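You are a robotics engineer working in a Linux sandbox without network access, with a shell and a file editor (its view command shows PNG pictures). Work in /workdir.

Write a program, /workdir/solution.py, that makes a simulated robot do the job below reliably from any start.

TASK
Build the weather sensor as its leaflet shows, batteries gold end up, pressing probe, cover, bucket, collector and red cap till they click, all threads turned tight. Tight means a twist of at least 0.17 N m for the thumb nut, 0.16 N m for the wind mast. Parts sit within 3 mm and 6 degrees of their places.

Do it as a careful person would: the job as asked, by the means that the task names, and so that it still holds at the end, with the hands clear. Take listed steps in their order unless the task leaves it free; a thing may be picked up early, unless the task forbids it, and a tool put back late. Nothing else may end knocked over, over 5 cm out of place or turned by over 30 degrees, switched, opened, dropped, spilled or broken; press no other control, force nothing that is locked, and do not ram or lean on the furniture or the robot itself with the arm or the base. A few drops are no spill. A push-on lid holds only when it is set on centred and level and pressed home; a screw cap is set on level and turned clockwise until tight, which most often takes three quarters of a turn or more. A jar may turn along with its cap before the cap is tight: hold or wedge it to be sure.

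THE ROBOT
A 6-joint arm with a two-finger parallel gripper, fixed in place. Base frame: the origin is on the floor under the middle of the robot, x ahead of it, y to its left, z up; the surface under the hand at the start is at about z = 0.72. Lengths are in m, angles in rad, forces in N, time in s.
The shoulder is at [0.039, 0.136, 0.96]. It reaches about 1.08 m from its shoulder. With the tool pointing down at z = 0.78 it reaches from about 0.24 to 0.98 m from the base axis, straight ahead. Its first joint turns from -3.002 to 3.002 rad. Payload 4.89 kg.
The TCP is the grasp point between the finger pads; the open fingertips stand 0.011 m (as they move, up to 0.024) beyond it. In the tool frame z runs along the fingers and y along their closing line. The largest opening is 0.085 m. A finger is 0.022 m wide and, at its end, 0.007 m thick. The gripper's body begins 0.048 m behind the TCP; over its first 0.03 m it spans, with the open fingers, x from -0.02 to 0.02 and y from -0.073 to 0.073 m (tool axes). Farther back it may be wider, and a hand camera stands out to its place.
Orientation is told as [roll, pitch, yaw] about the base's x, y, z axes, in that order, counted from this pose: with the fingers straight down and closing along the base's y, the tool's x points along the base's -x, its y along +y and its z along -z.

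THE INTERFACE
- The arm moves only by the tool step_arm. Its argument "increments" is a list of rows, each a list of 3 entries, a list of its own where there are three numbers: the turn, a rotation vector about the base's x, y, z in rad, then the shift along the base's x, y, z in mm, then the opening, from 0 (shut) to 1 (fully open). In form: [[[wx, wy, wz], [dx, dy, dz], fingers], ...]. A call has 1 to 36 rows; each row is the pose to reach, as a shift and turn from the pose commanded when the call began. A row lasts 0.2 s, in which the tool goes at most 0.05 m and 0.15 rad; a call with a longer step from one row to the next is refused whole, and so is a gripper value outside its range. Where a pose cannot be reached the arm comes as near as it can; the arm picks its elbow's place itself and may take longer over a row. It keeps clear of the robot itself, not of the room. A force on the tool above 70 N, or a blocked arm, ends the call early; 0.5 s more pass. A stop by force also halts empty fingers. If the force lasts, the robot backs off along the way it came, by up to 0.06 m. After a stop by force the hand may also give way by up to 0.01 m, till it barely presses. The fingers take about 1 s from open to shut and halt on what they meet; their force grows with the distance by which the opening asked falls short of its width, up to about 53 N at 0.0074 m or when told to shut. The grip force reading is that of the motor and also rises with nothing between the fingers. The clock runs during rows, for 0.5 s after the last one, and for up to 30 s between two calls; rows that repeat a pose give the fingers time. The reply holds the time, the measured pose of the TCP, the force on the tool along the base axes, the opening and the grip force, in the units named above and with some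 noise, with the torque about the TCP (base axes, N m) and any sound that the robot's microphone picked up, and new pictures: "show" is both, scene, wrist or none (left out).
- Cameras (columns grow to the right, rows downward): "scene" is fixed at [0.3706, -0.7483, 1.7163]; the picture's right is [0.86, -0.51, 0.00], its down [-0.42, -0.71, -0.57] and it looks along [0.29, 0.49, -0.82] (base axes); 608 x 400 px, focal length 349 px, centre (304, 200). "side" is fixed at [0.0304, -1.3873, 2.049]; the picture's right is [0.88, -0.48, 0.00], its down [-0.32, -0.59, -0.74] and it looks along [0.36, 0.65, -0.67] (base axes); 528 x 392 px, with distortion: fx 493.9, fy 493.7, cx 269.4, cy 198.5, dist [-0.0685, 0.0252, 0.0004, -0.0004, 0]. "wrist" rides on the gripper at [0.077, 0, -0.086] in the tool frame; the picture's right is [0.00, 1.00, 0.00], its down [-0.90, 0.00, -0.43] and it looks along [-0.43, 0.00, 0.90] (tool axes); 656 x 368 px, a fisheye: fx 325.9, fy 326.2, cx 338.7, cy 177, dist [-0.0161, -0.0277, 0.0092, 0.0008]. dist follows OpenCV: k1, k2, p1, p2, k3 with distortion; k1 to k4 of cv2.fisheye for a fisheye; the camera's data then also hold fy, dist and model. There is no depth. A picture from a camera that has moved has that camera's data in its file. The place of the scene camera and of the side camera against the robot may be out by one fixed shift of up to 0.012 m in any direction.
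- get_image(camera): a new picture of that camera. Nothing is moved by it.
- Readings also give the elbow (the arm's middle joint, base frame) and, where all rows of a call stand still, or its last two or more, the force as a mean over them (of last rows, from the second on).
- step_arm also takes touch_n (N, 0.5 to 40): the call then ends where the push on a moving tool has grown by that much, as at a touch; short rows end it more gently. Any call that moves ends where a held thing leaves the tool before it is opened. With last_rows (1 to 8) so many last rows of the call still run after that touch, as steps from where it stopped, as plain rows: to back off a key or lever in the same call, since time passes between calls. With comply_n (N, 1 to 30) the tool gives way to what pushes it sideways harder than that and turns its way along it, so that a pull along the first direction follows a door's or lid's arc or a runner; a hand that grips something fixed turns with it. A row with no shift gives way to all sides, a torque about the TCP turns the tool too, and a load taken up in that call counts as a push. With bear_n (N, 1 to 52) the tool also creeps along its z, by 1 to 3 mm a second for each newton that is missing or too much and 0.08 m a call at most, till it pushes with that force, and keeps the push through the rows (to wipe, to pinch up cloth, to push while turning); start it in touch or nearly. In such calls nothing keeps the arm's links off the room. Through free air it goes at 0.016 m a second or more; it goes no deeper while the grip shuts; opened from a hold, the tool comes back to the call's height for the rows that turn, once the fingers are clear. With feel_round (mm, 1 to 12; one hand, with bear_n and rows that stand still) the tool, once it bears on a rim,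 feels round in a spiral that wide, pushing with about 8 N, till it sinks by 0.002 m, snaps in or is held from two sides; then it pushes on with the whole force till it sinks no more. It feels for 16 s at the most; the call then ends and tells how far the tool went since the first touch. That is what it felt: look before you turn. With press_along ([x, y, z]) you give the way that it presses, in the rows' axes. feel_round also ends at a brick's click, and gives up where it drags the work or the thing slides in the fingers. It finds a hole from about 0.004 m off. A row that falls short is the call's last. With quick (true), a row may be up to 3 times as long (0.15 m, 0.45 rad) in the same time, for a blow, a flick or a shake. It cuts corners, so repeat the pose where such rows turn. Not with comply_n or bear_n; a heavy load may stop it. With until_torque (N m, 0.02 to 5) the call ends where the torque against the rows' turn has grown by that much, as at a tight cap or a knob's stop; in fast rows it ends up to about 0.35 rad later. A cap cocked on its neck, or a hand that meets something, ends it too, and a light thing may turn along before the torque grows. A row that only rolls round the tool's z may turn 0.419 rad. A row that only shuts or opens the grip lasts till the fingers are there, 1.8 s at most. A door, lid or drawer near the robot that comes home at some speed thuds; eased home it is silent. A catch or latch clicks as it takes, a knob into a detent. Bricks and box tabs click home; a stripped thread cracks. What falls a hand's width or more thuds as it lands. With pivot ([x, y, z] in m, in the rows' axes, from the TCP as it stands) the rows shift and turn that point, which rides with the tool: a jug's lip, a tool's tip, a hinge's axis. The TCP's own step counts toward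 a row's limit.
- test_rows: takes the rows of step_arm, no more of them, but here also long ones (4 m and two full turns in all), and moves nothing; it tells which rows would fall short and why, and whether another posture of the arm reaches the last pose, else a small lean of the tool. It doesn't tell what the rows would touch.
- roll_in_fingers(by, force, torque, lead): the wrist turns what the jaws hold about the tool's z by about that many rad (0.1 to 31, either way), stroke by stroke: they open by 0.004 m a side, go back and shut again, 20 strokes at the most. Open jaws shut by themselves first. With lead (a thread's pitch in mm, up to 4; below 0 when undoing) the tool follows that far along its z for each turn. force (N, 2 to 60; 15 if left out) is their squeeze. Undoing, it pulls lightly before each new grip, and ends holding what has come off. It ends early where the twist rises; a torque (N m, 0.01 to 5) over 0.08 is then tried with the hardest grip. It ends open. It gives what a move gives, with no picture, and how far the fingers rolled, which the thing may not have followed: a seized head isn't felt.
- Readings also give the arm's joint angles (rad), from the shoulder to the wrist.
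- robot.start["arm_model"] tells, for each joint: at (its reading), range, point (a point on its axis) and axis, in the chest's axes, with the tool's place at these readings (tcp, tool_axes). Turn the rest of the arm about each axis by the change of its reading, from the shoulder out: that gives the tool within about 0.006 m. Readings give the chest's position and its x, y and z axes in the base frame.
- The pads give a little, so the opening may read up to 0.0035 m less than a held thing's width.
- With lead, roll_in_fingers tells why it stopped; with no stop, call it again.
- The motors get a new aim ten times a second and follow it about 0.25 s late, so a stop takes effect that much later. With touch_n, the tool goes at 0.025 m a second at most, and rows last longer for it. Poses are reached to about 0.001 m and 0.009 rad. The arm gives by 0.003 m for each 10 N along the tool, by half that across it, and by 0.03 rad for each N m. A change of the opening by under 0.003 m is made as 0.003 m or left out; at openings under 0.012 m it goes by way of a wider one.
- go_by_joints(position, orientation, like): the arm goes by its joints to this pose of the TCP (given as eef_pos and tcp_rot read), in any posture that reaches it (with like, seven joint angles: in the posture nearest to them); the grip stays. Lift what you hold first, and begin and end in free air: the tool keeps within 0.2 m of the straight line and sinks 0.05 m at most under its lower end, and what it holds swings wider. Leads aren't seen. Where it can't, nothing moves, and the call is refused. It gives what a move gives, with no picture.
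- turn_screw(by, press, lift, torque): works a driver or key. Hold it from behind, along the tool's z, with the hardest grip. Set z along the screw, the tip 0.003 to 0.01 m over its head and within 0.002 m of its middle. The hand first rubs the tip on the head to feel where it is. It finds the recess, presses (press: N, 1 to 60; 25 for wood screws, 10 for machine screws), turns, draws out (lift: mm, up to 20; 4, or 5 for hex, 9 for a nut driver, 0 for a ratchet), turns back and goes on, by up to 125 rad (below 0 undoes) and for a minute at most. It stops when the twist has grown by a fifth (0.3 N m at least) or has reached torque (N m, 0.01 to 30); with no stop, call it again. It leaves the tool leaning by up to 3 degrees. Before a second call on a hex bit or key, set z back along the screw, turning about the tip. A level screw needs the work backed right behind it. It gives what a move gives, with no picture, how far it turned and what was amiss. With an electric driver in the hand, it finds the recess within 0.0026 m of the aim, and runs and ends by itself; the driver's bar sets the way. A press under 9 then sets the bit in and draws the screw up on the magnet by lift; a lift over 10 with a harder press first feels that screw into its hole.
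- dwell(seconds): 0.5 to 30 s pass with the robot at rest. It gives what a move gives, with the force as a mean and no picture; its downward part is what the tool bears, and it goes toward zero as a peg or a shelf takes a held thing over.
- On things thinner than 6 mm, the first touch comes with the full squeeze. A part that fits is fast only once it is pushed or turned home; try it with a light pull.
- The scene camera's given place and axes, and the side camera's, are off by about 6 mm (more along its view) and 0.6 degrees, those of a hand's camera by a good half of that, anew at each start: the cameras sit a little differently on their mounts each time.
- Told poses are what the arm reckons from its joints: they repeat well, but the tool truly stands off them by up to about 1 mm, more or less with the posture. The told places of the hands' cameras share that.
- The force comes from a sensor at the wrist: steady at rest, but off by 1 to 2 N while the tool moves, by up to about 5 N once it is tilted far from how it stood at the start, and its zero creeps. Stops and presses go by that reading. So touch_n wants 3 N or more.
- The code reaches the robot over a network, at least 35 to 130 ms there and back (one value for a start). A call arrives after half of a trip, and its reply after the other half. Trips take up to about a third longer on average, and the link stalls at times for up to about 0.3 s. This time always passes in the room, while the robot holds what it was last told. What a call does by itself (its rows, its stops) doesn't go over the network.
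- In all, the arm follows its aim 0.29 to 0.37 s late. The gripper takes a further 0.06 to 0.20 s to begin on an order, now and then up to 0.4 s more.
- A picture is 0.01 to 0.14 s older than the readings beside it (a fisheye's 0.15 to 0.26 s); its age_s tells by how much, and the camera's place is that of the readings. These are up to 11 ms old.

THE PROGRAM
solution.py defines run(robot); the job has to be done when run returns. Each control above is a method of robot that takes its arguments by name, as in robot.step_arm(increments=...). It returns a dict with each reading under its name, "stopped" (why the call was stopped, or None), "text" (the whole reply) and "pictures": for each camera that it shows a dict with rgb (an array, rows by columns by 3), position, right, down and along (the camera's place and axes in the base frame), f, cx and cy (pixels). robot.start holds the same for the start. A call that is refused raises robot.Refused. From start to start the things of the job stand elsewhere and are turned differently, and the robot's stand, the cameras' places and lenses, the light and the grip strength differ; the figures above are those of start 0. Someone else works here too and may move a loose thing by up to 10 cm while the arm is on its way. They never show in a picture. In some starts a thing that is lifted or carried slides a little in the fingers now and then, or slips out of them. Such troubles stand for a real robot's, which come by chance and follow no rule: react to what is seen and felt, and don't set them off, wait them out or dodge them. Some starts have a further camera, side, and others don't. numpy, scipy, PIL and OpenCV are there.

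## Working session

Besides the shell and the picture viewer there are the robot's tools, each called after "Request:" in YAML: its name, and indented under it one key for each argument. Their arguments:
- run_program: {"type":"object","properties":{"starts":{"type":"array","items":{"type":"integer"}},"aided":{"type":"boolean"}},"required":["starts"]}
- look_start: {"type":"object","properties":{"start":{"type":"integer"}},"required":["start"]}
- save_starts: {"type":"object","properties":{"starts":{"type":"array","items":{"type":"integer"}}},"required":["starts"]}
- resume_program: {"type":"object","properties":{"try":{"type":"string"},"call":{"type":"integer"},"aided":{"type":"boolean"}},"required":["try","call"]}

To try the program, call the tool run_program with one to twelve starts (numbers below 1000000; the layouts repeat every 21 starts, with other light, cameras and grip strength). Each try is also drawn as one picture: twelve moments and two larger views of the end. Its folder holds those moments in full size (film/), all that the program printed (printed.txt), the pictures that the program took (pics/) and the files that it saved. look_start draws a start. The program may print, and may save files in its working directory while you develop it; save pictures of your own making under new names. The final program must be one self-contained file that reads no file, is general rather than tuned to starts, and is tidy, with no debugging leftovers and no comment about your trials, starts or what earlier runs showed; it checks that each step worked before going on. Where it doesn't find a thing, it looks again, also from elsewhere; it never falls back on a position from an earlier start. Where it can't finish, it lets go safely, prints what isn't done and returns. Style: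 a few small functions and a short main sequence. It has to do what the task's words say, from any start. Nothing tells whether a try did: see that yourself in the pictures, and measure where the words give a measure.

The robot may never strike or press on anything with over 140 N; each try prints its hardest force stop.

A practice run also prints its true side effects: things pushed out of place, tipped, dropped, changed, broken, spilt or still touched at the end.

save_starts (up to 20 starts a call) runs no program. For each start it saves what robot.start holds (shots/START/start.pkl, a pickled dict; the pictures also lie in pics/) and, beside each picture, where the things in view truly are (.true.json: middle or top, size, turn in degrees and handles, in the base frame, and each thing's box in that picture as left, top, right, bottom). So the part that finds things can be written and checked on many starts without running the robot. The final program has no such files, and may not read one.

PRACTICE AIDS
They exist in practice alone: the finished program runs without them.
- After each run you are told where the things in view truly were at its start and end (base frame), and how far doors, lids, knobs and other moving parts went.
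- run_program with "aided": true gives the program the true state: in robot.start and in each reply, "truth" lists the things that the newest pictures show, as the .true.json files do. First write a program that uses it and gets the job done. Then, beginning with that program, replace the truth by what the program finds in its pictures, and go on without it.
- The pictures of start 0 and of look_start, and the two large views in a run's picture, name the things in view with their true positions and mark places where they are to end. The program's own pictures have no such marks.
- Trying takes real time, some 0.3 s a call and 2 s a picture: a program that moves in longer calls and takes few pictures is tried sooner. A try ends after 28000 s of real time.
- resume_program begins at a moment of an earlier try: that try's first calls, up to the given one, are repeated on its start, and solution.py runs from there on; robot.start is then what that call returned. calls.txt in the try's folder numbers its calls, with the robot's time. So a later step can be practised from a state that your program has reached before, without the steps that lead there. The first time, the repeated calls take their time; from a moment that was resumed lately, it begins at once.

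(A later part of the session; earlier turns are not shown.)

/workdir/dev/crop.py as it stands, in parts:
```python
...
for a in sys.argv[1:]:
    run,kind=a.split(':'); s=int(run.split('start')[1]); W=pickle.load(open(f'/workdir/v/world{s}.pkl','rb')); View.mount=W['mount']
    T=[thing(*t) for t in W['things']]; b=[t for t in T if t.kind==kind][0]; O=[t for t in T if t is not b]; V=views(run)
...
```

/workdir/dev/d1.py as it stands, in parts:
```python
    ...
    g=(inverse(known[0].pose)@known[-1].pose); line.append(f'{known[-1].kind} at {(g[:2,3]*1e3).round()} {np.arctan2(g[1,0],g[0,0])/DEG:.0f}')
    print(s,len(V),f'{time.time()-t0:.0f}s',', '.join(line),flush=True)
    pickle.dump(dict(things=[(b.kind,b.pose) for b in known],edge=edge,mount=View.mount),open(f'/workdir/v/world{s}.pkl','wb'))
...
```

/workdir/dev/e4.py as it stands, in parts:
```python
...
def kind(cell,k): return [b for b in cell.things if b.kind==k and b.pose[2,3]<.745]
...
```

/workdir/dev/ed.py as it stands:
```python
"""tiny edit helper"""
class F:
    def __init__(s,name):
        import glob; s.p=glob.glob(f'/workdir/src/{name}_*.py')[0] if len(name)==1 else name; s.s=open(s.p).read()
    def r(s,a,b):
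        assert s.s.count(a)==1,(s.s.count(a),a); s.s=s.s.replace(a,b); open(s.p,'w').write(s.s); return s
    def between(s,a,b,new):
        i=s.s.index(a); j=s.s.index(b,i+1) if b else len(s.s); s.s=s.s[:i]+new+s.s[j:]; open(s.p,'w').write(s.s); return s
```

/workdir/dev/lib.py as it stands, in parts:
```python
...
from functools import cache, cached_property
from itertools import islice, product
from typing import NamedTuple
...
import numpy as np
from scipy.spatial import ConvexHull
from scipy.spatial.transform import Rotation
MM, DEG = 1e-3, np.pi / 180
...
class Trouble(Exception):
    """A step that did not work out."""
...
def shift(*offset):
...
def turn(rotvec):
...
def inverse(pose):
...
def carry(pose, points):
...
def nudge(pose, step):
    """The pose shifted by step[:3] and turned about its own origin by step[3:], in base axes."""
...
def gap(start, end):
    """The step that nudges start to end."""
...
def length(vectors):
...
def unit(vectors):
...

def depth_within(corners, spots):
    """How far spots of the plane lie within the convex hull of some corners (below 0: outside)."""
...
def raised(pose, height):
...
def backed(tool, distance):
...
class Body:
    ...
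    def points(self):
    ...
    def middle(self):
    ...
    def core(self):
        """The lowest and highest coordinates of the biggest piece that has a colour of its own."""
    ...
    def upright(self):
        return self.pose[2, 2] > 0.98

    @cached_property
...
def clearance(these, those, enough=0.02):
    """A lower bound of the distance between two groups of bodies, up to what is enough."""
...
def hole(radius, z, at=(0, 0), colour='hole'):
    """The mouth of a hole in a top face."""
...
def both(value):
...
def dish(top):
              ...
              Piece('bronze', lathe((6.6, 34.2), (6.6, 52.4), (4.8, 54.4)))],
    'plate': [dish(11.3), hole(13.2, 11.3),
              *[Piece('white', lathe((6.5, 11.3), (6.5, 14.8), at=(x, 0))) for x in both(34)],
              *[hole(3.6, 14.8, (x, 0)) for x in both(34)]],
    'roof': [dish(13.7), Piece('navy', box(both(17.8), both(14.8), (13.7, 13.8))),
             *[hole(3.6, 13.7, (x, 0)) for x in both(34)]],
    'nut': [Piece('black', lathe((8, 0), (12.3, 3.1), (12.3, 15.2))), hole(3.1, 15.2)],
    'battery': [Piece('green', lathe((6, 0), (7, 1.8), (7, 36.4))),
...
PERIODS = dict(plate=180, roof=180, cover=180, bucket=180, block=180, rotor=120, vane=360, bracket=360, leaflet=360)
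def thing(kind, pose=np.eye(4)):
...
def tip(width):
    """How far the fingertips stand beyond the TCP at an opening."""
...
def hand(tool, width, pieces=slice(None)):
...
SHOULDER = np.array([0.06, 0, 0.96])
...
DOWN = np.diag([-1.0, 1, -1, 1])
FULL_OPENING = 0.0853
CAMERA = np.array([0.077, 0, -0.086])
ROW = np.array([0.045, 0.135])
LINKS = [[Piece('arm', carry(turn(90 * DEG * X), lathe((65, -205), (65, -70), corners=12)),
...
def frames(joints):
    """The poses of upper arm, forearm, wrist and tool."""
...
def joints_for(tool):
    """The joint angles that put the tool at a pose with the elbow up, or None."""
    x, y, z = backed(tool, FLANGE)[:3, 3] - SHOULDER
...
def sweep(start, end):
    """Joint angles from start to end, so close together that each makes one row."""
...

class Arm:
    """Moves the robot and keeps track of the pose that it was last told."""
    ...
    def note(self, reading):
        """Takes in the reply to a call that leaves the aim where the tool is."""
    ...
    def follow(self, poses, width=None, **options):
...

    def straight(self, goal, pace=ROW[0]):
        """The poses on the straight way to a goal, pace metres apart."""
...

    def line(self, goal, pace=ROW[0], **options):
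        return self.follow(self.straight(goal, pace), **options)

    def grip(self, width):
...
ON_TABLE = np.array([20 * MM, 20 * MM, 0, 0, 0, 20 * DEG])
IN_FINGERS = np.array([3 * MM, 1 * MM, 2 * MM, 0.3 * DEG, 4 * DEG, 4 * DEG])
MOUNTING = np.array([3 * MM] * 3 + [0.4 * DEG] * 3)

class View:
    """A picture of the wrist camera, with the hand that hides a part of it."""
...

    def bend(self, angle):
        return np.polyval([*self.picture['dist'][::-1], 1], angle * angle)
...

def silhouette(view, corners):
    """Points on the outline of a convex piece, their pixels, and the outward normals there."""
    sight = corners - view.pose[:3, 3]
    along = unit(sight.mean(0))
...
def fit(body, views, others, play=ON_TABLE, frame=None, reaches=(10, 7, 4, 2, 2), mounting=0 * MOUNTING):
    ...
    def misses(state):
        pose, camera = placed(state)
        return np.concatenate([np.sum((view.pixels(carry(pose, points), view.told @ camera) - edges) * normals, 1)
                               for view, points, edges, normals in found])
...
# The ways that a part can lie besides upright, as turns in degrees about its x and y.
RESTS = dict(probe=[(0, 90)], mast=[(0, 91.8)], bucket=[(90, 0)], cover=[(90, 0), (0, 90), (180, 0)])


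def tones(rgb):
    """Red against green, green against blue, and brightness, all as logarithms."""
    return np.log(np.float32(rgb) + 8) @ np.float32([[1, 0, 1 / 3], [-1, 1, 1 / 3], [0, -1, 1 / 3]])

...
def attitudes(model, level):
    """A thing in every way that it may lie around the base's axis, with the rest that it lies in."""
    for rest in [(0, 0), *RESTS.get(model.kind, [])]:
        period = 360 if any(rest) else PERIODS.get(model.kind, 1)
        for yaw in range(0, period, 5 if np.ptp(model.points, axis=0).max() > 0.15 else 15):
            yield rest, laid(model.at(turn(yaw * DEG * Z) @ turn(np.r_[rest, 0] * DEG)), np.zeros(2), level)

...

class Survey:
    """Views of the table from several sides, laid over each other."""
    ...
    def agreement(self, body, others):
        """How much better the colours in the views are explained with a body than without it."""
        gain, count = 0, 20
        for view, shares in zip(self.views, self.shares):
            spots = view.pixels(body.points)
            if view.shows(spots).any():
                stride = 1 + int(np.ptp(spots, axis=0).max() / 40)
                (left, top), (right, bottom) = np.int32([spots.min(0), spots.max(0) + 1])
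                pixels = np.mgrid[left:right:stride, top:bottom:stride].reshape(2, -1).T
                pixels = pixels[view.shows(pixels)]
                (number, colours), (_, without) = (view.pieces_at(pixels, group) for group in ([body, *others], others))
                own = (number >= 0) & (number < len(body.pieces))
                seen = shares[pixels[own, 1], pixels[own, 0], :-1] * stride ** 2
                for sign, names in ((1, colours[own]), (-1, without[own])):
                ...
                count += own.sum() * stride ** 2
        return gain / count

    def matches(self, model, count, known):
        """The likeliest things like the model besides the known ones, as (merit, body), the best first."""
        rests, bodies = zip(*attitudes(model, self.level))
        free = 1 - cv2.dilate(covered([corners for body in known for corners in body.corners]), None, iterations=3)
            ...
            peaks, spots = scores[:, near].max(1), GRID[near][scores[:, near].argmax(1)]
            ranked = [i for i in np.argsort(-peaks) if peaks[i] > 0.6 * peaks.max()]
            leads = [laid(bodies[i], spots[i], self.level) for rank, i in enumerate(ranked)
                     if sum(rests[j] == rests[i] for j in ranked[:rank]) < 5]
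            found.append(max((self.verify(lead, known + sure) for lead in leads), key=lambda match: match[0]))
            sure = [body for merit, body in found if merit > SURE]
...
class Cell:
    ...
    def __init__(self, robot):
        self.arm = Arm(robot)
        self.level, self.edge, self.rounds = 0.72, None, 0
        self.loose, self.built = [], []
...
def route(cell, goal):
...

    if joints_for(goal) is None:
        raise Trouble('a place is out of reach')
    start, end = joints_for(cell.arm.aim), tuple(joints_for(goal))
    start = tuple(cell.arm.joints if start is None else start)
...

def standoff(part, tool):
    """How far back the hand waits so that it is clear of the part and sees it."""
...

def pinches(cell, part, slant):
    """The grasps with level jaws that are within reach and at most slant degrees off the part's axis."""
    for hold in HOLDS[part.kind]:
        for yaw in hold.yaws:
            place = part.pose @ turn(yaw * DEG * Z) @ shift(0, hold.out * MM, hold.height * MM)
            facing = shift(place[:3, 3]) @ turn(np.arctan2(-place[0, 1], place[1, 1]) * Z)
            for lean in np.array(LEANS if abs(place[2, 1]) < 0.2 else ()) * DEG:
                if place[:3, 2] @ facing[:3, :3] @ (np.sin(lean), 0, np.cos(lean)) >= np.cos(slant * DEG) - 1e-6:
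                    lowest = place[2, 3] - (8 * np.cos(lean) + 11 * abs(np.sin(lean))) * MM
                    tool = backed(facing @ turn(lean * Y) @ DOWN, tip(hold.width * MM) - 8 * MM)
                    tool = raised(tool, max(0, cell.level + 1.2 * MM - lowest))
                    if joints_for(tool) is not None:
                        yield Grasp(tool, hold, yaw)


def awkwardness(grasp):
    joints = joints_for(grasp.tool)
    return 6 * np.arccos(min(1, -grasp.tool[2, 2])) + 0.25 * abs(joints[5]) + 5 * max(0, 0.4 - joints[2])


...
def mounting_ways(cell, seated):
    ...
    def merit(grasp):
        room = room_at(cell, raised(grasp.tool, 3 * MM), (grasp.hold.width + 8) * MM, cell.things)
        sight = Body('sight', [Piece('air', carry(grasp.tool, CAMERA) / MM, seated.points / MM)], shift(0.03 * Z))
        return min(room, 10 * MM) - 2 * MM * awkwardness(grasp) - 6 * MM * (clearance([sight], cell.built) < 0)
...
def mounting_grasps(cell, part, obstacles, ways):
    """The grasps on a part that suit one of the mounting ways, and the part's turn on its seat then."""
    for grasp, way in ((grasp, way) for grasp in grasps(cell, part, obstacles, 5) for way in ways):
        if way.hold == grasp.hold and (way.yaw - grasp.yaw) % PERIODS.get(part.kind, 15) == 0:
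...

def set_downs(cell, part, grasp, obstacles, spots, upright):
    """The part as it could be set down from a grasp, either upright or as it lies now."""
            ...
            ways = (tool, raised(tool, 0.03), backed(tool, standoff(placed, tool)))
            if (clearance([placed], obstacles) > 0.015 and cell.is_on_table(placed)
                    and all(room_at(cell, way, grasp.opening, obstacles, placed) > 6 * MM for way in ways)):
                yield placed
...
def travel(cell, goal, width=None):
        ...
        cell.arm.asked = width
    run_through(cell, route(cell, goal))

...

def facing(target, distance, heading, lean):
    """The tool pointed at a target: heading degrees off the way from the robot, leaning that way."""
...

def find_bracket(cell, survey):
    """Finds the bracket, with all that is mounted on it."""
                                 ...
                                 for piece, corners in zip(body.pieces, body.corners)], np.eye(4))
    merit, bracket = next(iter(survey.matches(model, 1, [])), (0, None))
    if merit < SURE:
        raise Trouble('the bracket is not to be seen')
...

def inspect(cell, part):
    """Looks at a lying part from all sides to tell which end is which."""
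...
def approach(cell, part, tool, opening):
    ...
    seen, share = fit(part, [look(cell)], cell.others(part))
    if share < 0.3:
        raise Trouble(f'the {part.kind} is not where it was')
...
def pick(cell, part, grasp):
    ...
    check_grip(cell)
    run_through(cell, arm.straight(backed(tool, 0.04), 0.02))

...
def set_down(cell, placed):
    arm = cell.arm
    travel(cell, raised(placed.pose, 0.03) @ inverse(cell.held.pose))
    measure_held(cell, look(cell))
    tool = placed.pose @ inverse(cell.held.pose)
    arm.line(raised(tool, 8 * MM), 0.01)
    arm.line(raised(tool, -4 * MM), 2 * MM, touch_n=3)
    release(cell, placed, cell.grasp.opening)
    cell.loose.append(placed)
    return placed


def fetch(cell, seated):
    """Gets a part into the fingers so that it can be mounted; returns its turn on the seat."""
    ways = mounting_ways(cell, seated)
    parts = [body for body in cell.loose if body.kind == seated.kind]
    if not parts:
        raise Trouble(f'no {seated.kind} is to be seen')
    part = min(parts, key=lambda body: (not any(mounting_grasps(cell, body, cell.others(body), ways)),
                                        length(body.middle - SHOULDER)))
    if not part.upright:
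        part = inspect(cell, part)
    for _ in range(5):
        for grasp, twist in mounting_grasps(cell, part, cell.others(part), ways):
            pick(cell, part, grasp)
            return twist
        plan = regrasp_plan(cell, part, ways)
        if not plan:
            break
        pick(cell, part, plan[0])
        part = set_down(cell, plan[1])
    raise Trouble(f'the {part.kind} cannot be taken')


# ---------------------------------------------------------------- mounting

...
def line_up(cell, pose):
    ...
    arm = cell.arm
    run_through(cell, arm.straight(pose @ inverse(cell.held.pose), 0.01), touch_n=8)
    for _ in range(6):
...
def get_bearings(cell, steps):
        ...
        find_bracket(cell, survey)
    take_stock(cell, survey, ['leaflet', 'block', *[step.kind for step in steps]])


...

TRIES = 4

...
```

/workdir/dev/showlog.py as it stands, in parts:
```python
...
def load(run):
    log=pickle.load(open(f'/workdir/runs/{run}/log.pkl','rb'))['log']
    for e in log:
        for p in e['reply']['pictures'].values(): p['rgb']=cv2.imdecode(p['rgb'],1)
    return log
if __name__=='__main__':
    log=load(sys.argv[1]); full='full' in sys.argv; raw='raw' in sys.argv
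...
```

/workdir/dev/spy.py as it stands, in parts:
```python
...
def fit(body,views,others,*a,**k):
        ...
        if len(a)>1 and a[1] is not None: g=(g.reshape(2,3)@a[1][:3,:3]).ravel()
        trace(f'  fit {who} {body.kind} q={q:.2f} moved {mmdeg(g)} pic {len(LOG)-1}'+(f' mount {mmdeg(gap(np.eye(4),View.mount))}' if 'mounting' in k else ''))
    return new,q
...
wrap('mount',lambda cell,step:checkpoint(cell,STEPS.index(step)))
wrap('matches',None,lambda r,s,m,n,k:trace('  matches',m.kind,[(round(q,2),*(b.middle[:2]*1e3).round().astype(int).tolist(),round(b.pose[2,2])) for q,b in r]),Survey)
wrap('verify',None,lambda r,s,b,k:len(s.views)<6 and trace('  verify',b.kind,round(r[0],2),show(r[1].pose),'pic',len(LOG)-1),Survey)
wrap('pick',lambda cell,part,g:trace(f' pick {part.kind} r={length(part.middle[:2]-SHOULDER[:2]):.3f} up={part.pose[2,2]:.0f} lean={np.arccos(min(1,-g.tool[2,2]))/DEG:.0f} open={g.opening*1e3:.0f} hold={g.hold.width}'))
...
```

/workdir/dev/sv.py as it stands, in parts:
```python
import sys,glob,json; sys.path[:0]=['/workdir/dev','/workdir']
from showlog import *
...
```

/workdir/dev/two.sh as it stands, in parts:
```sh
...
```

View /workdir/v/a.png

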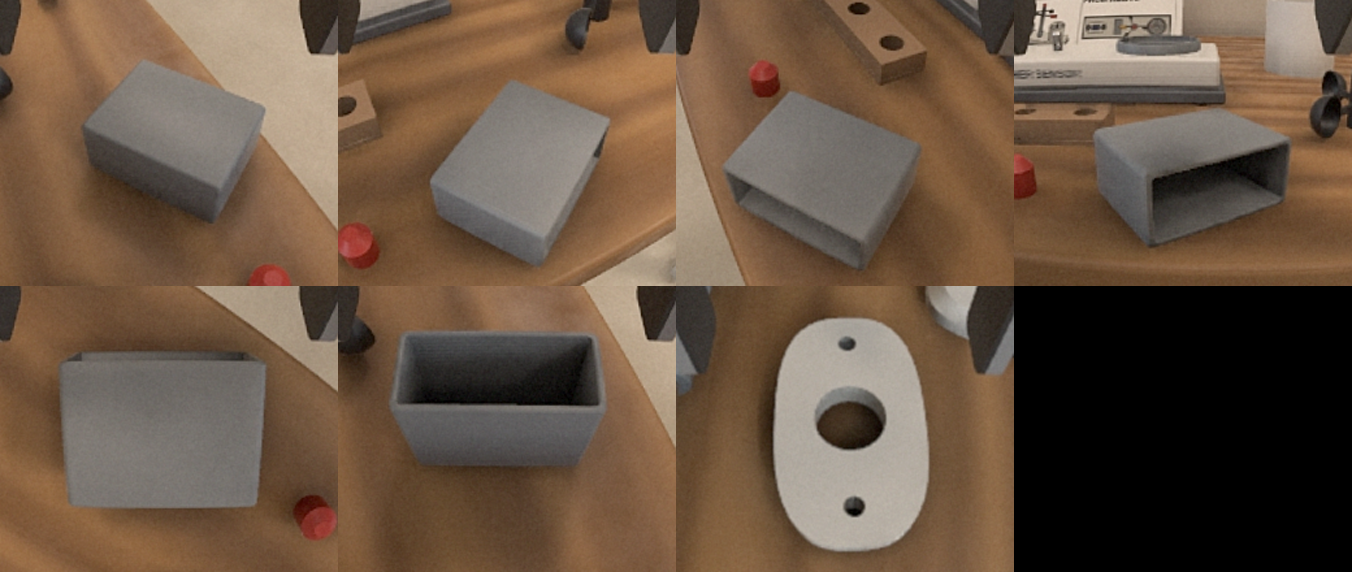

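```bash
cd /workdir && cp -r src old/src_a && PYTHONPATH=dev python - <<'E'
from ed import F
F('a').r("from scipy.spatial import ConvexHull","from scipy.sparse.csgraph import dijkstra\nfrom scipy.spatial import ConvexHull")
F('a').r('''def depth_within(''','''def angle_between(a, b):
    return np.arccos(np.clip(a @ b, -1, 1))


def plumb(axis):
    """The least turn that makes a direction point up."""
    return turn(unit(np.cross(axis, Z) + 1e-9 * X) * angle_between(axis, Z))


def depth_within(''').r('''        return self.pose[2, 2] > 0.98
''','''        return self.pose[2, 2] > 0.998
''')
F('b').r("""'plate': [dish(11.3), hole(13.2, 11.3),""","""'plate': [dish(11.3), hole(13.2, 11.3), hole(13.2, -0.05),""").r("*[hole(3.6, 14.8, (x, 0)) for x in both(34)]]","*[hole(3.6, z, (x, 0)) for x in both(34) for z in (14.8, -0.05)]]") \
 .r("*[hole(3.6, 13.7, (x, 0)) for x in both(34)]]","*[hole(3.6, z, (x, 0)) for x in both(34) for z in (13.7, -0.05)]]").r("hole(3.1, 15.2)]","hole(3.1, 15.2), hole(3.1, -0.05)]")
F('c').r("\nCAMERA = np.array([0.077, 0, -0.086])","")
d=F('d')
d.between("class View:","    def bend(",'''def camera_pose(picture):
    pose = shift(picture['position'])
    pose[:3, :3] = Rotation.from_matrix(np.c_[picture['right'], picture['down'], picture['along']]).as_matrix()
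    return pose


class View:
    """A picture of the wrist camera, with the hand that hides a part of it."""

    mount = None  # The camera's pose in the tool frame, the same for all views.

    def __init__(self, reading, tool):
        self.picture = picture = reading['pictures']['wrist']
        self.focal, self.centre = np.array([picture['f'], picture['fy']]), np.array([picture['cx'], picture['cy']])
        self.tool = tool
        self.hand = hand(tool, reading['opening'], slice(5))
        self.contrast = picture['rgb'].astype(np.float32) @ CONTRAST.T

    @property
    def pose(self):
        return self.tool @ View.mount

''').r("view.told @ camera","view.tool @ camera")
d.r('''

def silhouette(''','''
    def patch(self, body):
        """Pixels spread over the box around a body, and how many of the picture's each stands for."""
        spots = self.pixels(body.points)
        stride = 1 + int(np.ptp(spots, axis=0).max() / 40)
        (left, top), (right, bottom) = np.int32([spots.min(0), spots.max(0) + 1])
        pixels = np.mgrid[left:right:stride, top:bottom:stride].reshape(2, -1).T
        return pixels[self.shows(pixels)], stride ** 2


def silhouette(''')
e=F('e')
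e.between("RESTS = dict(","\n\ndef tones","""SIDE_REST, UPSIDE_DOWN = (0, 90), (180, 0)
RESTS = dict(probe=[SIDE_REST], plate=[UPSIDE_DOWN], roof=[UPSIDE_DOWN], nut=[SIDE_REST, UPSIDE_DOWN],
             battery=[SIDE_REST], cover=[(90, 0), SIDE_REST, UPSIDE_DOWN], bucket=[(90, 0)],
             collector=[SIDE_REST], mast=[(0, 91.8)], rotor=[UPSIDE_DOWN], cap=[SIDE_REST])
""")
e.r("period = 360 if any(rest) else PERIODS.get(model.kind, 1)","period = PERIODS.get(model.kind, 1) if rest in ((0, 0), UPSIDE_DOWN) else 360")
e.r("yield rest, laid(","yield (rest, yaw), laid(").r("with the rest that it lies in.","with its rest and its heading.")
e.between("        gain, count = 0, 20","        return gain / count",'''        gain, count = 0, 20
        for view, shares in zip(self.views, self.shares):
            if view.shows(view.pixels(body.points)).any():
                pixels, weight = view.patch(body)
                (number, colours), (_, without) = (view.pieces_at(pixels, group) for group in ([body, *others], others))
                own = (number >= 0) & (number < len(body.pieces))
                seen = shares[pixels[own, 1], pixels[own, 0], :-1] * weight
                for sign, names in ((1, colours[own]), (-1, without[own])):
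                    gain += sign * np.sum(seen * (np.array([HUE_OF.get(name, name) for name in names])[:, None] == HUES))
                count += own.sum() * weight
''')
e.r("rests, bodies = zip(","labels, bodies = zip(")
e.r('''            ranked = [i for i in np.argsort(-peaks) if peaks[i] > 0.6 * peaks.max()]
            leads = [laid(bodies[i], spots[i], self.level) for rank, i in enumerate(ranked)
                     if sum(rests[j] == rests[i] for j in ranked[:rank]) < 5]
''','''            leads = [laid(bodies[i], spots[i], self.level) for i in varied(peaks, labels)]
''')
e.r('''class Survey:''','''def varied(peaks, labels):
    """The numbers of the best attitudes: a few of each rest, and at most two of about the same heading."""
    chosen = []
    for number in np.argsort(-peaks)[:np.sum(peaks > 0.6 * peaks.max())]:
        rest, yaw = labels[number]
        turns = [abs((labels[i][1] - yaw + 180) % 360 - 180) for i in chosen if labels[i][0] == rest]
        if len(turns) < 6 and sum(degrees < 40 for degrees in turns) < 2:
            chosen.append(number)
    return chosen


def hollowness(views, body, others):
    """How much darker than the rest of a body its opening is; 0.5 where no view shows the opening."""
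    darkness = []
    for view in views:
        pixels, _ = view.patch(body)
        number, colours = view.pieces_at(pixels, [body, *others])
        own, light = (number >= 0) & (number < len(body.pieces)), view.contrast[pixels[:, 1], pixels[:, 0], 0]
        opening, rest = light[own & (colours == 'hole')], light[own & (colours != 'hole')]
        if len(opening) > max(0.15 * len(rest), 30) and len(rest):
            darkness.append(1 - np.percentile(opening, 20) / np.median(rest))
    return max(darkness, default=0.5)


class Survey:''')
f=F('f')
f.r("        self.level, self.edge, self.rounds","        View.mount = inverse(self.arm.pose) @ camera_pose(robot.start['pictures']['wrist'])\n        self.level, self.edge, self.rounds").r("carry(grasp.tool, CAMERA) / MM","(grasp.tool @ View.mount)[:3, 3] / MM")
f.r('''def standoff(''','''def track(cell, start, end, radius):
    """Corners of a line over the table that keeps a load off other things and off the edge where it can."""
    heights = np.zeros(GRID.shape[:2], np.float32)
    for corners in (corners for body in cell.built + cell.loose for corners in body.corners):
        heights = np.maximum(heights, covered([corners]) * float(corners[:, 2].max() - cell.level))
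    heights = cv2.dilate(heights, cv2.getStructuringElement(cv2.MORPH_ELLIPSE, (2 * int(radius / CELL) + 7,) * 2))
    inset = CELL * cv2.distanceTransform(np.uint8(covered([cell.edge])), cv2.DIST_L2, 3)
    handy = abs(length(GRID - SHOULDER[:2]) - 0.6) < 0.26
    risk = 1 + 3 * (heights > 0) + 60 * heights + 12 * np.clip(1 - inset / 0.09, 0, 1) + 10 * ~handy
    spots = np.vstack([start, end, GRID[::12, ::12][(handy & (inset > 0))[::12, ::12]]])
    legs, costs = spots - spots[:, None], 0
    for share in np.linspace(0.02, 0.98, 25):
        column, row = np.int32((spots[:, None] + share * legs - GRID[0, 0]) / CELL).transpose(2, 0, 1)
        costs += risk[row, column] * length(legs) / 25
    following, corners = dijkstra(costs + 0.03, indices=1, return_predecessors=True)[1], [0]
    while corners[-1] != 1:
        corners.append(following[corners[-1]])
    return spots[corners]


def low_route(cell, goal):
    """Tool poses that carry the held part to the goal as low as things allow, so that it cannot fall far."""
    arm, table = cell.arm, thing('table', shift(0, 0, cell.level))

    def load(tool):
        return cell.held.at(tool @ cell.held.pose)

    def has_room(tool, margin):
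        joints = joints_for(tool)
        return joints is not None and clearance([*sum(robot_at(joints, arm.width), []), load(tool)],
                                                [*cell.things, table]) >= margin

    def lowest(joints, spot):
        tool = frames(joints)[3]
        tool = laid(load(tool), spot, cell.level).pose @ inverse(cell.held.pose)
        return next((pose for height in np.arange(0.016, 0.4, 0.008) if has_room(pose := raised(tool, height), 0.015)),
                    None)

    first, last = load(arm.aim), load(goal)
    corners = track(cell, first.middle[:2], last.middle[:2], length(last.points - last.middle)[:, None].max()
                    if not last.upright else length((last.points - last.middle)[:, :2]).max())
    walked = np.r_[0, np.cumsum(length(np.diff(corners, axis=0)))]
    count = max(int(walked[-1] / 0.012), 2 * len(sweep(arm.joints, joints_for(goal)))) + 2
    spots = np.transpose([np.interp(np.linspace(0, walked[-1], count), walked, axis) for axis in corners.T])
    poses = [arm.aim, *map(lowest, np.linspace(arm.joints, joints_for(goal), count)[1:-1], spots[1:-1]), goal]
    if any(pose is None for pose in poses):
        return None
    needed, apart = np.array([pose[2, 3] for pose in poses]), abs(np.arange(count) - np.arange(count)[:, None])
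    heights = np.max(needed - 0.03 * np.maximum(apart - 1, 0), axis=1)
    poses = [raised(pose, height - pose[2, 3]) for pose, height in zip(poses, heights)]
    poses = paced([arm.aim, *poses, goal], 0.025)
    return poses if all(has_room(pose, 4 * MM) for pose in poses[1:]) else None


def standoff(''')
f.between("def pinches(","def awkwardness",'''def pinches(cell, part, slant):
    """The grasps with fairly level jaws that are within reach and at most slant degrees off the part's axis."""
    for hold in HOLDS[part.kind]:
        width = hold.width * MM
        for yaw in hold.yaws:
            place = part.pose @ turn(yaw * DEG * Z) @ shift(0, hold.out * MM, hold.height * MM)
            jaws = place[:3, 1]
            if abs(jaws[2]) < (0.5 if part.kind in PERIODS or abs(place[2, 2]) > 0.8 else 0.14):
                frame = shift(place[:3, 3]) @ turn(np.arctan2(-jaws[0], jaws[1]) * Z) @ turn(np.arcsin(jaws[2]) * X)
                for lean in LEANS:
                    tool = backed(frame @ turn(lean * DEG * Y) @ DOWN, tip(width) - 8 * MM)
                    if angle_between(-tool[:3, 2], place[:3, 2]) < (slant + 0.1) * DEG:
                        lowest = min(hand(tool, opening, slice(2)).points[:, 2].min() for opening in (width, width + 0.02))
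                        tool = raised(tool, max(0, cell.level + 1.2 * MM - lowest))
                        if joints_for(tool) is not None:
                            yield Grasp(tool, hold, yaw)


''')
f.r("6 * np.arccos(min(1, -grasp.tool[2, 2]))","6 * angle_between(-grasp.tool[:3, 2], Z)")
f.r("for grasp, way in ((grasp, way) for grasp in grasps(cell, part, obstacles, 5) for way in ways):","for grasp, way in ((grasp, way) for grasp in grasps(cell, part, obstacles, 8) for way in ways):")
f.between("def set_downs(",None,'''def rests_from(part, grasp):
    """The part turned in the ways that it can be set down from a grasp.

    A part that cannot lie on its side is turned over by setting it on its edge, past the point of balance.
    """
    back, jaws = (part.pose[:3, :3].T @ grasp.tool[:3, axis] * sign for axis, sign in ((2, -1), (1, 1)))
    ups = [(turn(np.r_[rest, 0] * DEG) @ turn(spin * DEG * Z))[2, :3] for rest in RESTS.get(part.kind, [])
           for spin in range(0, 360, PERIODS.get(part.kind, 15) if rest != UPSIDE_DOWN else 360)]
    ups = [up for up in (Z, *ups) if angle_between(up, back) < 59 * DEG and abs(up @ jaws) < 0.13]
    if not any(up[2] > -0.5 for up in ups) and angle_between(Z, back) < 130 * DEG:
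        ups += [carry(turn(unit(np.cross(back, Z)) * lean * DEG), back) for lean in (78, 70, 62)]
    return [part.at(plumb(part.pose[:3, :3] @ up) @ part.pose) for up in ups]


def set_downs(cell, attitude, relative, opening, obstacles, spots):
    """A part as it could be set down at the spots by a tool that is posed relative to it."""
    start = joints_for(cell.arm.aim)
    for spot in spots:
        options = [laid(attitude.at(turn(yaw * DEG * Z) @ attitude.pose), spot, cell.level) for yaw in range(0, 360, 20)]
        for placed in options:
            tool = placed.pose @ relative
            ways = (tool, raised(tool, 0.03), backed(tool, standoff(placed, tool)))
            if (joints_for(tool) is not None and clearance([placed], obstacles) > 0.015 and cell.is_on_table(placed)
                    and all(room_at(cell, way, opening, obstacles, placed) > 6 * MM for way in ways)):
                yield placed


def is_handy(cell, part, obstacles, ways):
    """Whether a part that rests like this can be mounted, or else be turned further towards upright."""
    tilt = angle_between(part.pose[:3, 2], Z) / DEG
    if tilt < 5:
        return any(mounting_grasps(cell, part, obstacles, ways))
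    return tilt < 75 or any(grasps(cell, part, obstacles, 46 if tilt < 100 else 123))


def regrasp_plan(cell, part, ways):
    """A grasp, and a way to set the part down from which it is easier to mount; or None."""
    obstacles = cell.others(part)
    spots = list(roomy_spots(cell, part, obstacles))
    options = [(grasp, attitude) for grasp in grasps(cell, part, obstacles) for attitude in rests_from(part, grasp)]
    for _, group in groupby(sorted(options, key=tilt_left), key=tilt_left):
        for grasp, attitude in islice(group, 8):
            relative = inverse(part.pose) @ grasp.tool
            for placed in islice(set_downs(cell, attitude, relative, grasp, obstacles, spots), 40):
                if is_handy(cell, placed, obstacles, ways):
                    return grasp, placed
    return None


def tilt_left(option):
    return round(angle_between(option[1].pose[:3, 2], Z) / (10 * DEG))


def drag_plan(cell, part, ways):
    """A pose for the shut fingertips on top of a part, and a shift that brings the part into reach; or None."""
    obstacles, top = cell.others(part), np.r_[part.core.mean(0)[:2], part.core[1, 2]]
    tight = min(clearance([part], obstacles), 4 * MM) - 0.5 * MM
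    tools = [tool for lean in (30, 42, 52, 58) for heading in (0, 25, -25, 90, -90)
             if room_at(cell, tool := fingertips_on(top, heading, lean), 0, obstacles, part) > 4 * MM
             and room_at(cell, backed(tool, 0.06), 0, obstacles, part) > 4 * MM]
    inward = unit((SHOULDER - top) * (1, 1, 0))
    for distance, bearing in product((0.04, 0.07, 0.11, 0.16), (0, 30, -30, 60, -60, 90, -90, 120, -120, 150, -150, 180)):
        moves = [shift(share * distance * carry(turn(bearing * DEG * Z), inward)) for share in np.linspace(0.1, 1, 10)]
        end = part.at(moves[-1] @ part.pose)
        if (cell.is_on_table(end) and clearance([end], obstacles) > 0.01
                and all(clearance([part.at(move @ part.pose)], obstacles) > tight for move in moves)
                and all(any(grasps(cell, laid(end.at(turn(yaw * DEG * Z) @ end.pose), end.middle[:2], cell.level),
                                   obstacles)) for yaw in (-10, 10))):
            for tool in tools:
                if all(room_at(cell, move @ tool, 0, obstacles) > 4 * MM for move in moves):
                    return tool, moves[-1]
    return None


def facing(target, distance, heading, lean):
    """The tool pointed at a target: heading degrees off the way from the robot, leaning that way."""
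    bearing = np.arctan2(*(target - SHOULDER)[1::-1]) + heading * DEG
    return backed(shift(target) @ turn(bearing * Z) @ turn(-lean * DEG * Y) @ DOWN, distance)


def fingertips_on(point, heading, lean):
    """The tool with the lower edge of its shut fingertips on a point."""
    return facing(point, tip(0), heading, lean) @ shift(-11 * MM * X)
''')
f.r('''def set_downs(cell, attitude, relative, opening, obstacles, spots):
    """A part as it could be set down at the spots by a tool that is posed relative to it."""
    start = joints_for(cell.arm.aim)
    for spot in spots:
        options = [laid(attitude.at(turn(yaw * DEG * Z) @ attitude.pose), spot, cell.level) for yaw in range(0, 360, 20)]
        for placed in options:
''','''def set_downs(cell, attitude, relative, grasp, obstacles, spots):
    """A part as it could be set down at the spots by a tool that is posed relative to it."""
    start = joints_for(grasp.tool)
    for spot in spots:
        options = [laid(attitude.at(turn(yaw * DEG * Z) @ attitude.pose), spot, cell.level) for yaw in range(0, 360, 20)]
        reached = [(placed, joints) for placed in options if (joints := joints_for(placed.pose @ relative)) is not None]
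        for placed, _ in sorted(reached, key=lambda option: length(option[1] - start)):
''').r("if (joints_for(tool) is not None and clearance([placed]","if (clearance([placed]").r("room_at(cell, way, opening, obstacles","room_at(cell, way, grasp.opening, obstacles")
f.r('''length(last.points - last.middle)[:, None].max()
                    if not last.upright else length((last.points - last.middle)[:, :2]).max())''','''length((first.points - first.middle)[:, :2]).max())''')
F('a').r("from itertools import islice, product","from itertools import groupby, islice, product")
c=F('c')
c.r('''class Arm:''','''def paced(poses, pace):
    """Poses along a chain of poses, so far apart that each makes a row of pace metres at most."""
    steps = [gap(a, b) for a, b in zip(poses, poses[1:])]
    rows = np.r_[0, np.cumsum([(length(step.reshape(2, 3)) / (pace, ROW[1])).max() + 1e-6 for step in steps])]
    places = np.interp(np.linspace(0, rows[-1], int(rows[-1]) + 2)[1:-1], rows, range(len(poses)))
    return [nudge(poses[int(place)], steps[int(place)] * (place % 1)) for place in places] + [poses[-1]]


class Arm:''')
c.between("    def straight(","    def line(","").r("self.follow(self.straight(goal, pace), **options)","self.follow(paced([self.aim, goal], pace), **options)")
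g=F('g')
g.between("def facing(","def find_bracket","")
g.r("    run_through(cell, route(cell, goal))","    if joints_for(goal) is None:\n        raise Trouble('a place is out of reach')\n    run_through(cell, cell.held and low_route(cell, goal) or route(cell, goal))")
F('f').r("""    if joints_for(goal) is None:
        raise Trouble('a place is out of reach')
""","")
g.r("    merit, bracket = next(iter(survey.matches(model, 1, [])), (0, None))\n","""    matches = survey.matches(model, 1, []) + [survey.verify(model.at(old.pose), []) for old in cell.built[:1]]
    merit, bracket = max(matches, key=lambda match: match[0], default=(0, None))
""")
g.between("def inspect(",None,'''def close_views(cell, part):
    """Pictures of a part from up to four sides; of a lying part, two of them face its ends."""
    heading = (np.arctan2(*part.pose[1::-1, 2]) - np.arctan2(*(part.middle - SHOULDER)[1::-1])) / DEG
    heading *= abs(part.pose[2, 2]) < 0.8
    distance = 0.08 + 0.5 * np.ptp(part.points, axis=0).max()
    return [view for side in range(0, 360, 90) for view in islice(tour(cell, [
        facing(part.middle, distance, heading + side + aside, lean)
        for lean, aside in product((30, 10, 45, -10, 58), (0, 30, -30, 55, -55))]), 1)]


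def inspect(cell, part):
    """Looks closely at a part and settles how it lies; returns it."""
    views, others = close_views(cell, part), cell.others(part)
    if not views:
        raise Trouble(f'the {part.kind} is out of sight')
    survey = Survey(views, cell.level, cell.edge)
    leads = [part] + [body for _, body in survey.matches(thing(part.kind), 1, others)[:1]]
    leads += [lead.at(shift(lead.core.mean(0)) @ turn(np.pi * Z) @ shift(-lead.core.mean(0)) @ lead.pose)
              for lead in leads if abs(lead.pose[2, 2]) < 0.8]
    merit, seen = max((survey.verify(lead, others) for lead in leads),
                      key=lambda match: match[0] + (part.kind == 'cover') * hollowness(views, match[1], others))
    if merit < LIKELY:
        raise Trouble(f'the {part.kind} is not where it was')
    (flat, flat_share), (leaning, share) = (fit(seen, views, others, play) for play in (ON_TABLE, PROPPED))
    seen = leaning if share > flat_share + 0.15 and abs(leaning.points - flat.points)[:, 2].max() > 3 * MM else flat
    cell.replace(part, seen)
    return seen
''')
F('d').r("IN_FINGERS =","PROPPED = np.array([10 * MM] * 3 + [15 * DEG] * 3)\nIN_FINGERS =")
h=F('h')
h.r("run_through(cell, arm.straight(backed(tool, 0.04), 0.02))","run_through(cell, paced([arm.aim, backed(tool, 0.022)], 0.012))")
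h.r("travel(cell, raised(placed.pose, 0.03) @","travel(cell, raised(placed.pose, 0.018) @").r("    arm.line(raised(tool, 8 * MM), 0.01)\n    arm.line(raised(tool, -4 * MM), 2 * MM, touch_n=3)\n","    run_through(cell, paced([arm.aim, raised(tool, 8 * MM)], 0.01))\n    arm.line(raised(tool, -4 * MM), 2 * MM, touch_n=3)\n    check_grip(cell)\n")
h.r('''    cell.loose.append(placed)
    return placed

''','''    cell.loose.append(placed)
    return placed


def drag(cell, part, tool, move):
    """Presses lightly on top of a part and slides it over the table."""
    arm = cell.arm
    part, tool = approach(cell, part, tool, 0.04)
    arm.grip(0)
    arm.line(raised(tool, 8 * MM), 0.02)
    arm.line(raised(tool, -0.012), 3 * MM, touch_n=4)
    arm.follow([arm.aim] * 3 + paced([arm.aim, move @ arm.aim], 5 * MM), bear_n=9, press_along=[0, 0, -1])
    arm.note(arm.reading)
    moved = part.at(shift(gap(tool, arm.aim)[:3] * (1, 1, 0)) @ part.pose)
    cell.replace(part, moved)
    arm.line(backed(raised(arm.aim, 0.015), 0.05), 0.02)
    return moved

''')
h.between("    part = min(parts, key=",None,'''    part = min(parts, key=lambda body: (not any(mounting_grasps(cell, body, cell.others(body), ways)),
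                                        length(body.middle - seated.middle)))
    if not part.upright:
        part = inspect(cell, part)
    for _ in range(6):
        for grasp, twist in mounting_grasps(cell, part, cell.others(part), ways):
            pick(cell, part, grasp)
            return twist
        if plan := regrasp_plan(cell, part, ways):
            pick(cell, part, plan[0])
            part = inspect(cell, set_down(cell, plan[1]))
        elif plan := drag_plan(cell, part, ways):
            part = inspect(cell, drag(cell, part, *plan))
        else:
            break
    raise Trouble(f'the {part.kind} cannot be taken')
''')
i=F('i')
i.r("arm.straight(pose @ inverse(cell.held.pose), 0.01)","paced([arm.aim, pose @ inverse(cell.held.pose)], 0.01)").r("if share < 0.3:","if share < 0.45:")
i.r("""    take_stock(cell, survey, ['leaflet', 'block', *[step.kind for step in steps]])
""","""    before = cell.loose
    take_stock(cell, survey, ['leaflet', 'block', *[step.kind for step in steps]])
    for part in cell.loose if cell.rounds > 1 else ():
        if part.kind in HOLDS and not any(old.kind == part.kind and length(old.middle - part.middle) < 5 * MM
                                          for old in before):
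            with suppress(Trouble):
                inspect(cell, part)
""").r("TRIES = 4","TRIES = 6")
F('dev/showlog.py').r("    return log\n","    for e in log:\n        if abs(e['mount'][:3,3]).max()<.02: e['mount']=inverse(viz.mkview(L,log[0]['reply']).tool)@camera_pose(log[0]['reply']['pictures']['wrist'])@e['mount']\n    return log\n")
F('dev/spy.py').r("mount {mmdeg(gap(np.eye(4),View.mount))}","mount {(View.mount[:3,3]*1e3).round(1)}").r("round(q,2),*(b.middle","round(float(q),2),*(b.middle") \
 .r("wrap('verify',None,lambda r,s,b,k:len(s.views)<6 and trace('  verify',b.kind,round(r[0],2),show(r[1].pose),'pic',len(LOG)-1),Survey)","""wrap('verify',None,lambda r,s,b,k:len(s.views)<6 and sys._getframe(3).f_code.co_name=='inspect' and trace('  verify',b.kind,round(r[0],2),(r[1].middle*1e3).round(),r[1].pose[:3,2].round(2),'pic',len(LOG)-1),Survey)
wrap('hollowness',None,lambda r,v,b,o:b.kind=='cover' and trace('   hollow',round(float(r),2)))
wrap('low_route',None,lambda r,cell,g:trace('  low_route',r and (len(r),[round((p[2,3]-.72)*1e3) for p in r[::2]])))
wrap('drag',lambda cell,part,tool,move:trace(' drag',part.kind,show(tool),(move[:2,3]*1e3).round()))
wrap('set_down',lambda cell,placed:trace('  set_down',placed.kind,show(placed.pose)))""")
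E
./build.sh dev/lib.py; cat > dev/w1.py <<'E'
"""saves the first complete world of runs for the planner study"""
import sys,pickle
for run in sys.argv[1:]:
    c=[c for c in pickle.load(open(f'/workdir/runs/{run}/log.pkl','rb'))['check'].values()][0]
    pickle.dump(dict(things=c['built']+c['loose'],edge=c['rest']['edge']),open(f"/workdir/v/world{run.split('start')[1]}.pkl",'wb'))
E
python dev/w1.py 016_start{0,2,4,7}; cat > dev/p1.py <<'E'
"""offline planner study on detected worlds"""
import sys,time; sys.path.insert(0,'/workdir/dev')
from sv import *
class R: start=pickle.load(open('/workdir/shots/0/start.pkl','rb'))
def at(cell,tool,w):
    cell.arm.reading={**cell.arm.reading,'joint angles':np.insert(joints_for(tool),2,0),'opening':w}; cell.arm.aim=tool
def carried(cell,part,g,goal):
    cell.replace(part); cell.held=part.at(inverse(g.tool)@part.pose); at(cell,backed(g.tool,.022),g.hold.width*MM); t=time.time()
    r=low_route(cell,goal@inverse(cell.held.pose)); cell.held=None; STAT.append((time.time()-t,len(r) if r else 0)); return '' if r else '^'
def study(cell,steps):
  out=[]
  for step in steps:
    seated=thing(step.kind,step.seat(cell)); ways=mounting_ways(cell,seated); parts=[b for b in cell.loose if b.kind==step.kind]
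    if not parts: out.append(f'{step.kind}:MISSING'); continue
    part=min(parts,key=lambda body:(not any(mounting_grasps(cell,body,cell.others(body),ways)),length(body.middle-seated.middle)))
    r=length(part.middle[:2]-SHOULDER[:2]); n=''
    for _ in range(5):
        g=next(mounting_grasps(cell,part,cell.others(part),ways),None)
        if g: n+=carried(cell,part,g[0],raised(seated.pose@g[1],(step.mouth-step.place[2]+20)*MM)); break
        if plan:=regrasp_plan(cell,part,ways):
            n+=f"[{angle_between(plan[1].pose[:3,2],Z)/DEG:.0f}/{np.arccos(min(1,-plan[0].tool[2,2]))/DEG:.0f}]"+carried(cell,part,plan[0],raised(plan[1].pose,.018)); part=plan[1]
            if .1<part.pose[2,2]<.99: part=laid(part.at(plumb(part.pose[:3,2])@part.pose),part.middle[:2],cell.level)
            cell.loose.append(part)
        elif plan:=drag_plan(cell,part,ways): n+=f'D{length(plan[1][:3,3])*1e3:.0f}'; new=part.at(plan[1]@part.pose); cell.replace(part,new); part=new
        else: n+='FAIL'; break
    if n and n!='[0/40]': out.append(f'{step.kind[:5]}@{r:.2f}:{n}')
    cell.replace(part); cell.built.append(seated)
  return out
def world(s):
    W=pickle.load(open(f'/workdir/v/world{s}.pkl','rb')); cell=Cell(R); cell.edge=W['edge']; T=[thing(*t) for t in W['things']]
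    cell.built=[t for t in T if t.kind=='bracket']; cell.loose=[t for t in T if t.kind!='bracket']; return cell
STAT=[]
if __name__=='__main__':
  for s in sys.argv[1:]:
    t0=time.time(); cell=world(s.rstrip('uf'))
    if s[-1] in 'uf':
        cell.loose=[laid(b.at(b.pose@turn(np.r_[RESTS[b.kind][-1 if s[-1]=='u' else 0],0]*DEG)),b.middle[:2],cell.level) if b.kind in RESTS and b.upright else b for b in cell.loose]
    out=study(cell,STEPS); print(s,f'{time.time()-t0:.0f}s',np.max(STAT,0).round(1),' '.join(out),flush=True)
E
dev/two.sh dev/p1.py 0 1 2 3 4 5 7 10 11 4u 2f
```

```text
1 16s [ 1. 35.] probe@0.67:[90/0][0/40] plate@0.98:[0/15] roof@0.92:[0/15] nut@0.94:[0/15] bucke@0.85:D40[90/15][0/40] mast@0.85:[92/15][0/40] cap:MISSING
0 20s [ 2.8 29. ] probe@0.61:[90/0][0/40] rotor@0.94:[0/15] cap@0.79:[0/15]
3 13s [ 0.6 26. ] probe:MISSING plate@1.04:D40[0/30] plate@0.97:D40[0/15] nut@0.92:[0/15] batte@1.19:FAIL cover@1.06:FAIL mast@0.99:[92/30][0/40]
2 18s [ 1.2 34. ] roof@0.62:[0/30] bucke@0.51:[90/15][0/40] cap@0.76:[0/15]
4 13s [ 1.3 35. ] 
5 18s [ 1.4 30. ] plate@0.70:D40 cover@0.82:[90/0][0/40] bucke@0.74:[90/0][0/40]
7 16s [ 1.2 39. ] plate@0.92:[0/15] nut@0.96:[0/15]
10 16s [ 1.2 36. ] plate@0.99:[0/30] plate@0.98:FAIL cap@0.81:[0/15]
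11 15s [ 1. 36.] probe@0.65:[90/0][0/40] mast@0.99:[92/15][0/40]
4u 263s [ 0.5 35. ] plate@0.53:[180/30][180/0][180/0][180/0][180/0] plate@0.63:[180/0][180/0][180/0][180/0][180/0] plate@0.67:[180/30][180/0][180/0][180/0][180/0] plate@0.80:[180/0][180/0][180/0][180/0][180/0] plate@0.60:[180/0][180/0][180/0][180/0][180/0] roof@0.74:[180/0][180/0][180/0][180/0][180/0] nut@0.78:[90/40][0/45] nut@0.61:[90/40][0/45] batte@0.79:[90/0][0/40] batte@0.80:[90/0][0/40] batte@0.76:[90/0][0/40]
2f 259s [ 0.5 34. ] plate@0.48:[180/0][180/0][180/0][180/0][180/0] plate@0.43:[180/0][180/0][180/0][180/0][180/0] plate@0.60:[180/0][180/0][180/0][180/0][180/0] plate@0.46:[180/0][180/0][180/0][180/0][180/0] plate@0.71:[180/0][180/0][180/0][180/0][180/0] roof@0.62:[180/30][180/0][180/0][180/0][180/0] nut@0.73:[90/0][0/40] nut@0.48:[0/45] batte@0.61:[90/0][0/40] bucke@0.51:[90/15][0/40] colle@0.87:FAIL rotor@0.71:D40D
```

```bash
cd /workdir && cat > dev/p2.py <<'E'
from p1 import *
cell=world('4'); cell.loose=[b for b in cell.loose if b.kind in('leaflet','block')]
part=laid(thing('plate',turn(np.pi*X)),np.array([.6,.3]),.72); cell.loose.append(part); O=cell.others(part)
spots=list(roomy_spots(cell,part,O)); G=list(grasps(cell,part,O))
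print([(round(angle_between(-g.tool[:3,2],Z)/DEG),[round(angle_between(a.pose[:3,2],Z)/DEG) for a in rests_from(part,g)]) for g in G[:26]])
for g in G:
    for a in rests_from(part,g):
        if a.pose[2,2]>0:
            rel=inverse(part.pose)@g.tool; p=laid(a,spots[0],.72); t=p.pose@rel
            print(round(angle_between(a.pose[:3,2],Z)/DEG),'tcp z',round((t[2,3]-.72)*1e3),'cam z',round(((t@View.mount)[2,3]-.72)*1e3),len(list(islice(set_downs(cell,a,rel,g,O,spots),5))))
cell=world('10'); part=[b for b in cell.loose if b.kind=='plate' and .97<length(b.middle[:2]-SHOULDER[:2])<.985][0]
print([(b.kind,(b.middle[:2]*1e3).round(),round(clearance([b],[part],.1)*1e3)) for b in cell.things if clearance([b],[part],.1)<.1],cell.edge.round(2).tolist(),part.pose[:2,0].round(2),depth_within(cell.edge,part.points[:,:2]).min())
E
cd dev; python p2.py | cut -c1-900 | head -30
```

```text
[(0, [180]), (0, [180]), (15, [180]), (15, [180]), (15, [180]), (15, [180]), (30, [180]), (30, [180]), (30, [180]), (40, [180]), (40, [180]), (45, [180]), (45, [180]), (40, [180]), (45, [180]), (52, [180, 50, 58, 66]), (52, [180, 50, 58, 66]), (0, [180]), (0, [180]), (15, [180]), (15, [180]), (15, [180]), (15, [180]), (30, [180]), (30, [180]), (30, [180])]
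50 tcp z 39 cam z -17 0
58 tcp z 45 cam z 3 0
66 tcp z 49 cam z 23 0
50 tcp z 39 cam z -17 0
58 tcp z 45 cam z 3 0
66 tcp z 49 cam z 23 0
50 tcp z 39 cam z -17 0
58 tcp z 45 cam z 3 0
66 tcp z 49 cam z 23 0
50 tcp z 39 cam z -17 0
58 tcp z 45 cam z 3 0
66 tcp z 49 cam z 23 0
[('plate', array([670., 763.]), -11), ('mast', array([589., 732.]), 27)] [[1.159999966621399, -0.10000000149011612], [1.159999966621399, 0.5899999737739563], [1.159999966621399, 0.6299999952316284], [1.149999976158142, 0.699999988079071], [1.1200000047683716, 0.8299999833106995], [1.0299999713897705, 0.9100000262260437], [0.9900000095367432, 0.9200000166893005], [0.9800000190734863, 0.9200000166893005], [0.9100000262260437, 0.9300000071525574], [0.75, 0.9300000071525574], [0.4699999988079071, 0.9300000071525574], [0.44999998807907104, 0.4300000071525574], [0.44999998807907104, -0.30000001192092896], [0.44999998807907104, -0.4300000071525574], [0.46000000834465027, -0.44999998807907104], [0.6899999976158142, -0.44999998807907104], [1.1100000143051147, -0.44999998807907104], [1.159999966621399, -0.44999998807907104], [1.159999966621399, -0.4399999976158142], [1.159999966621399, -0.30000001
```

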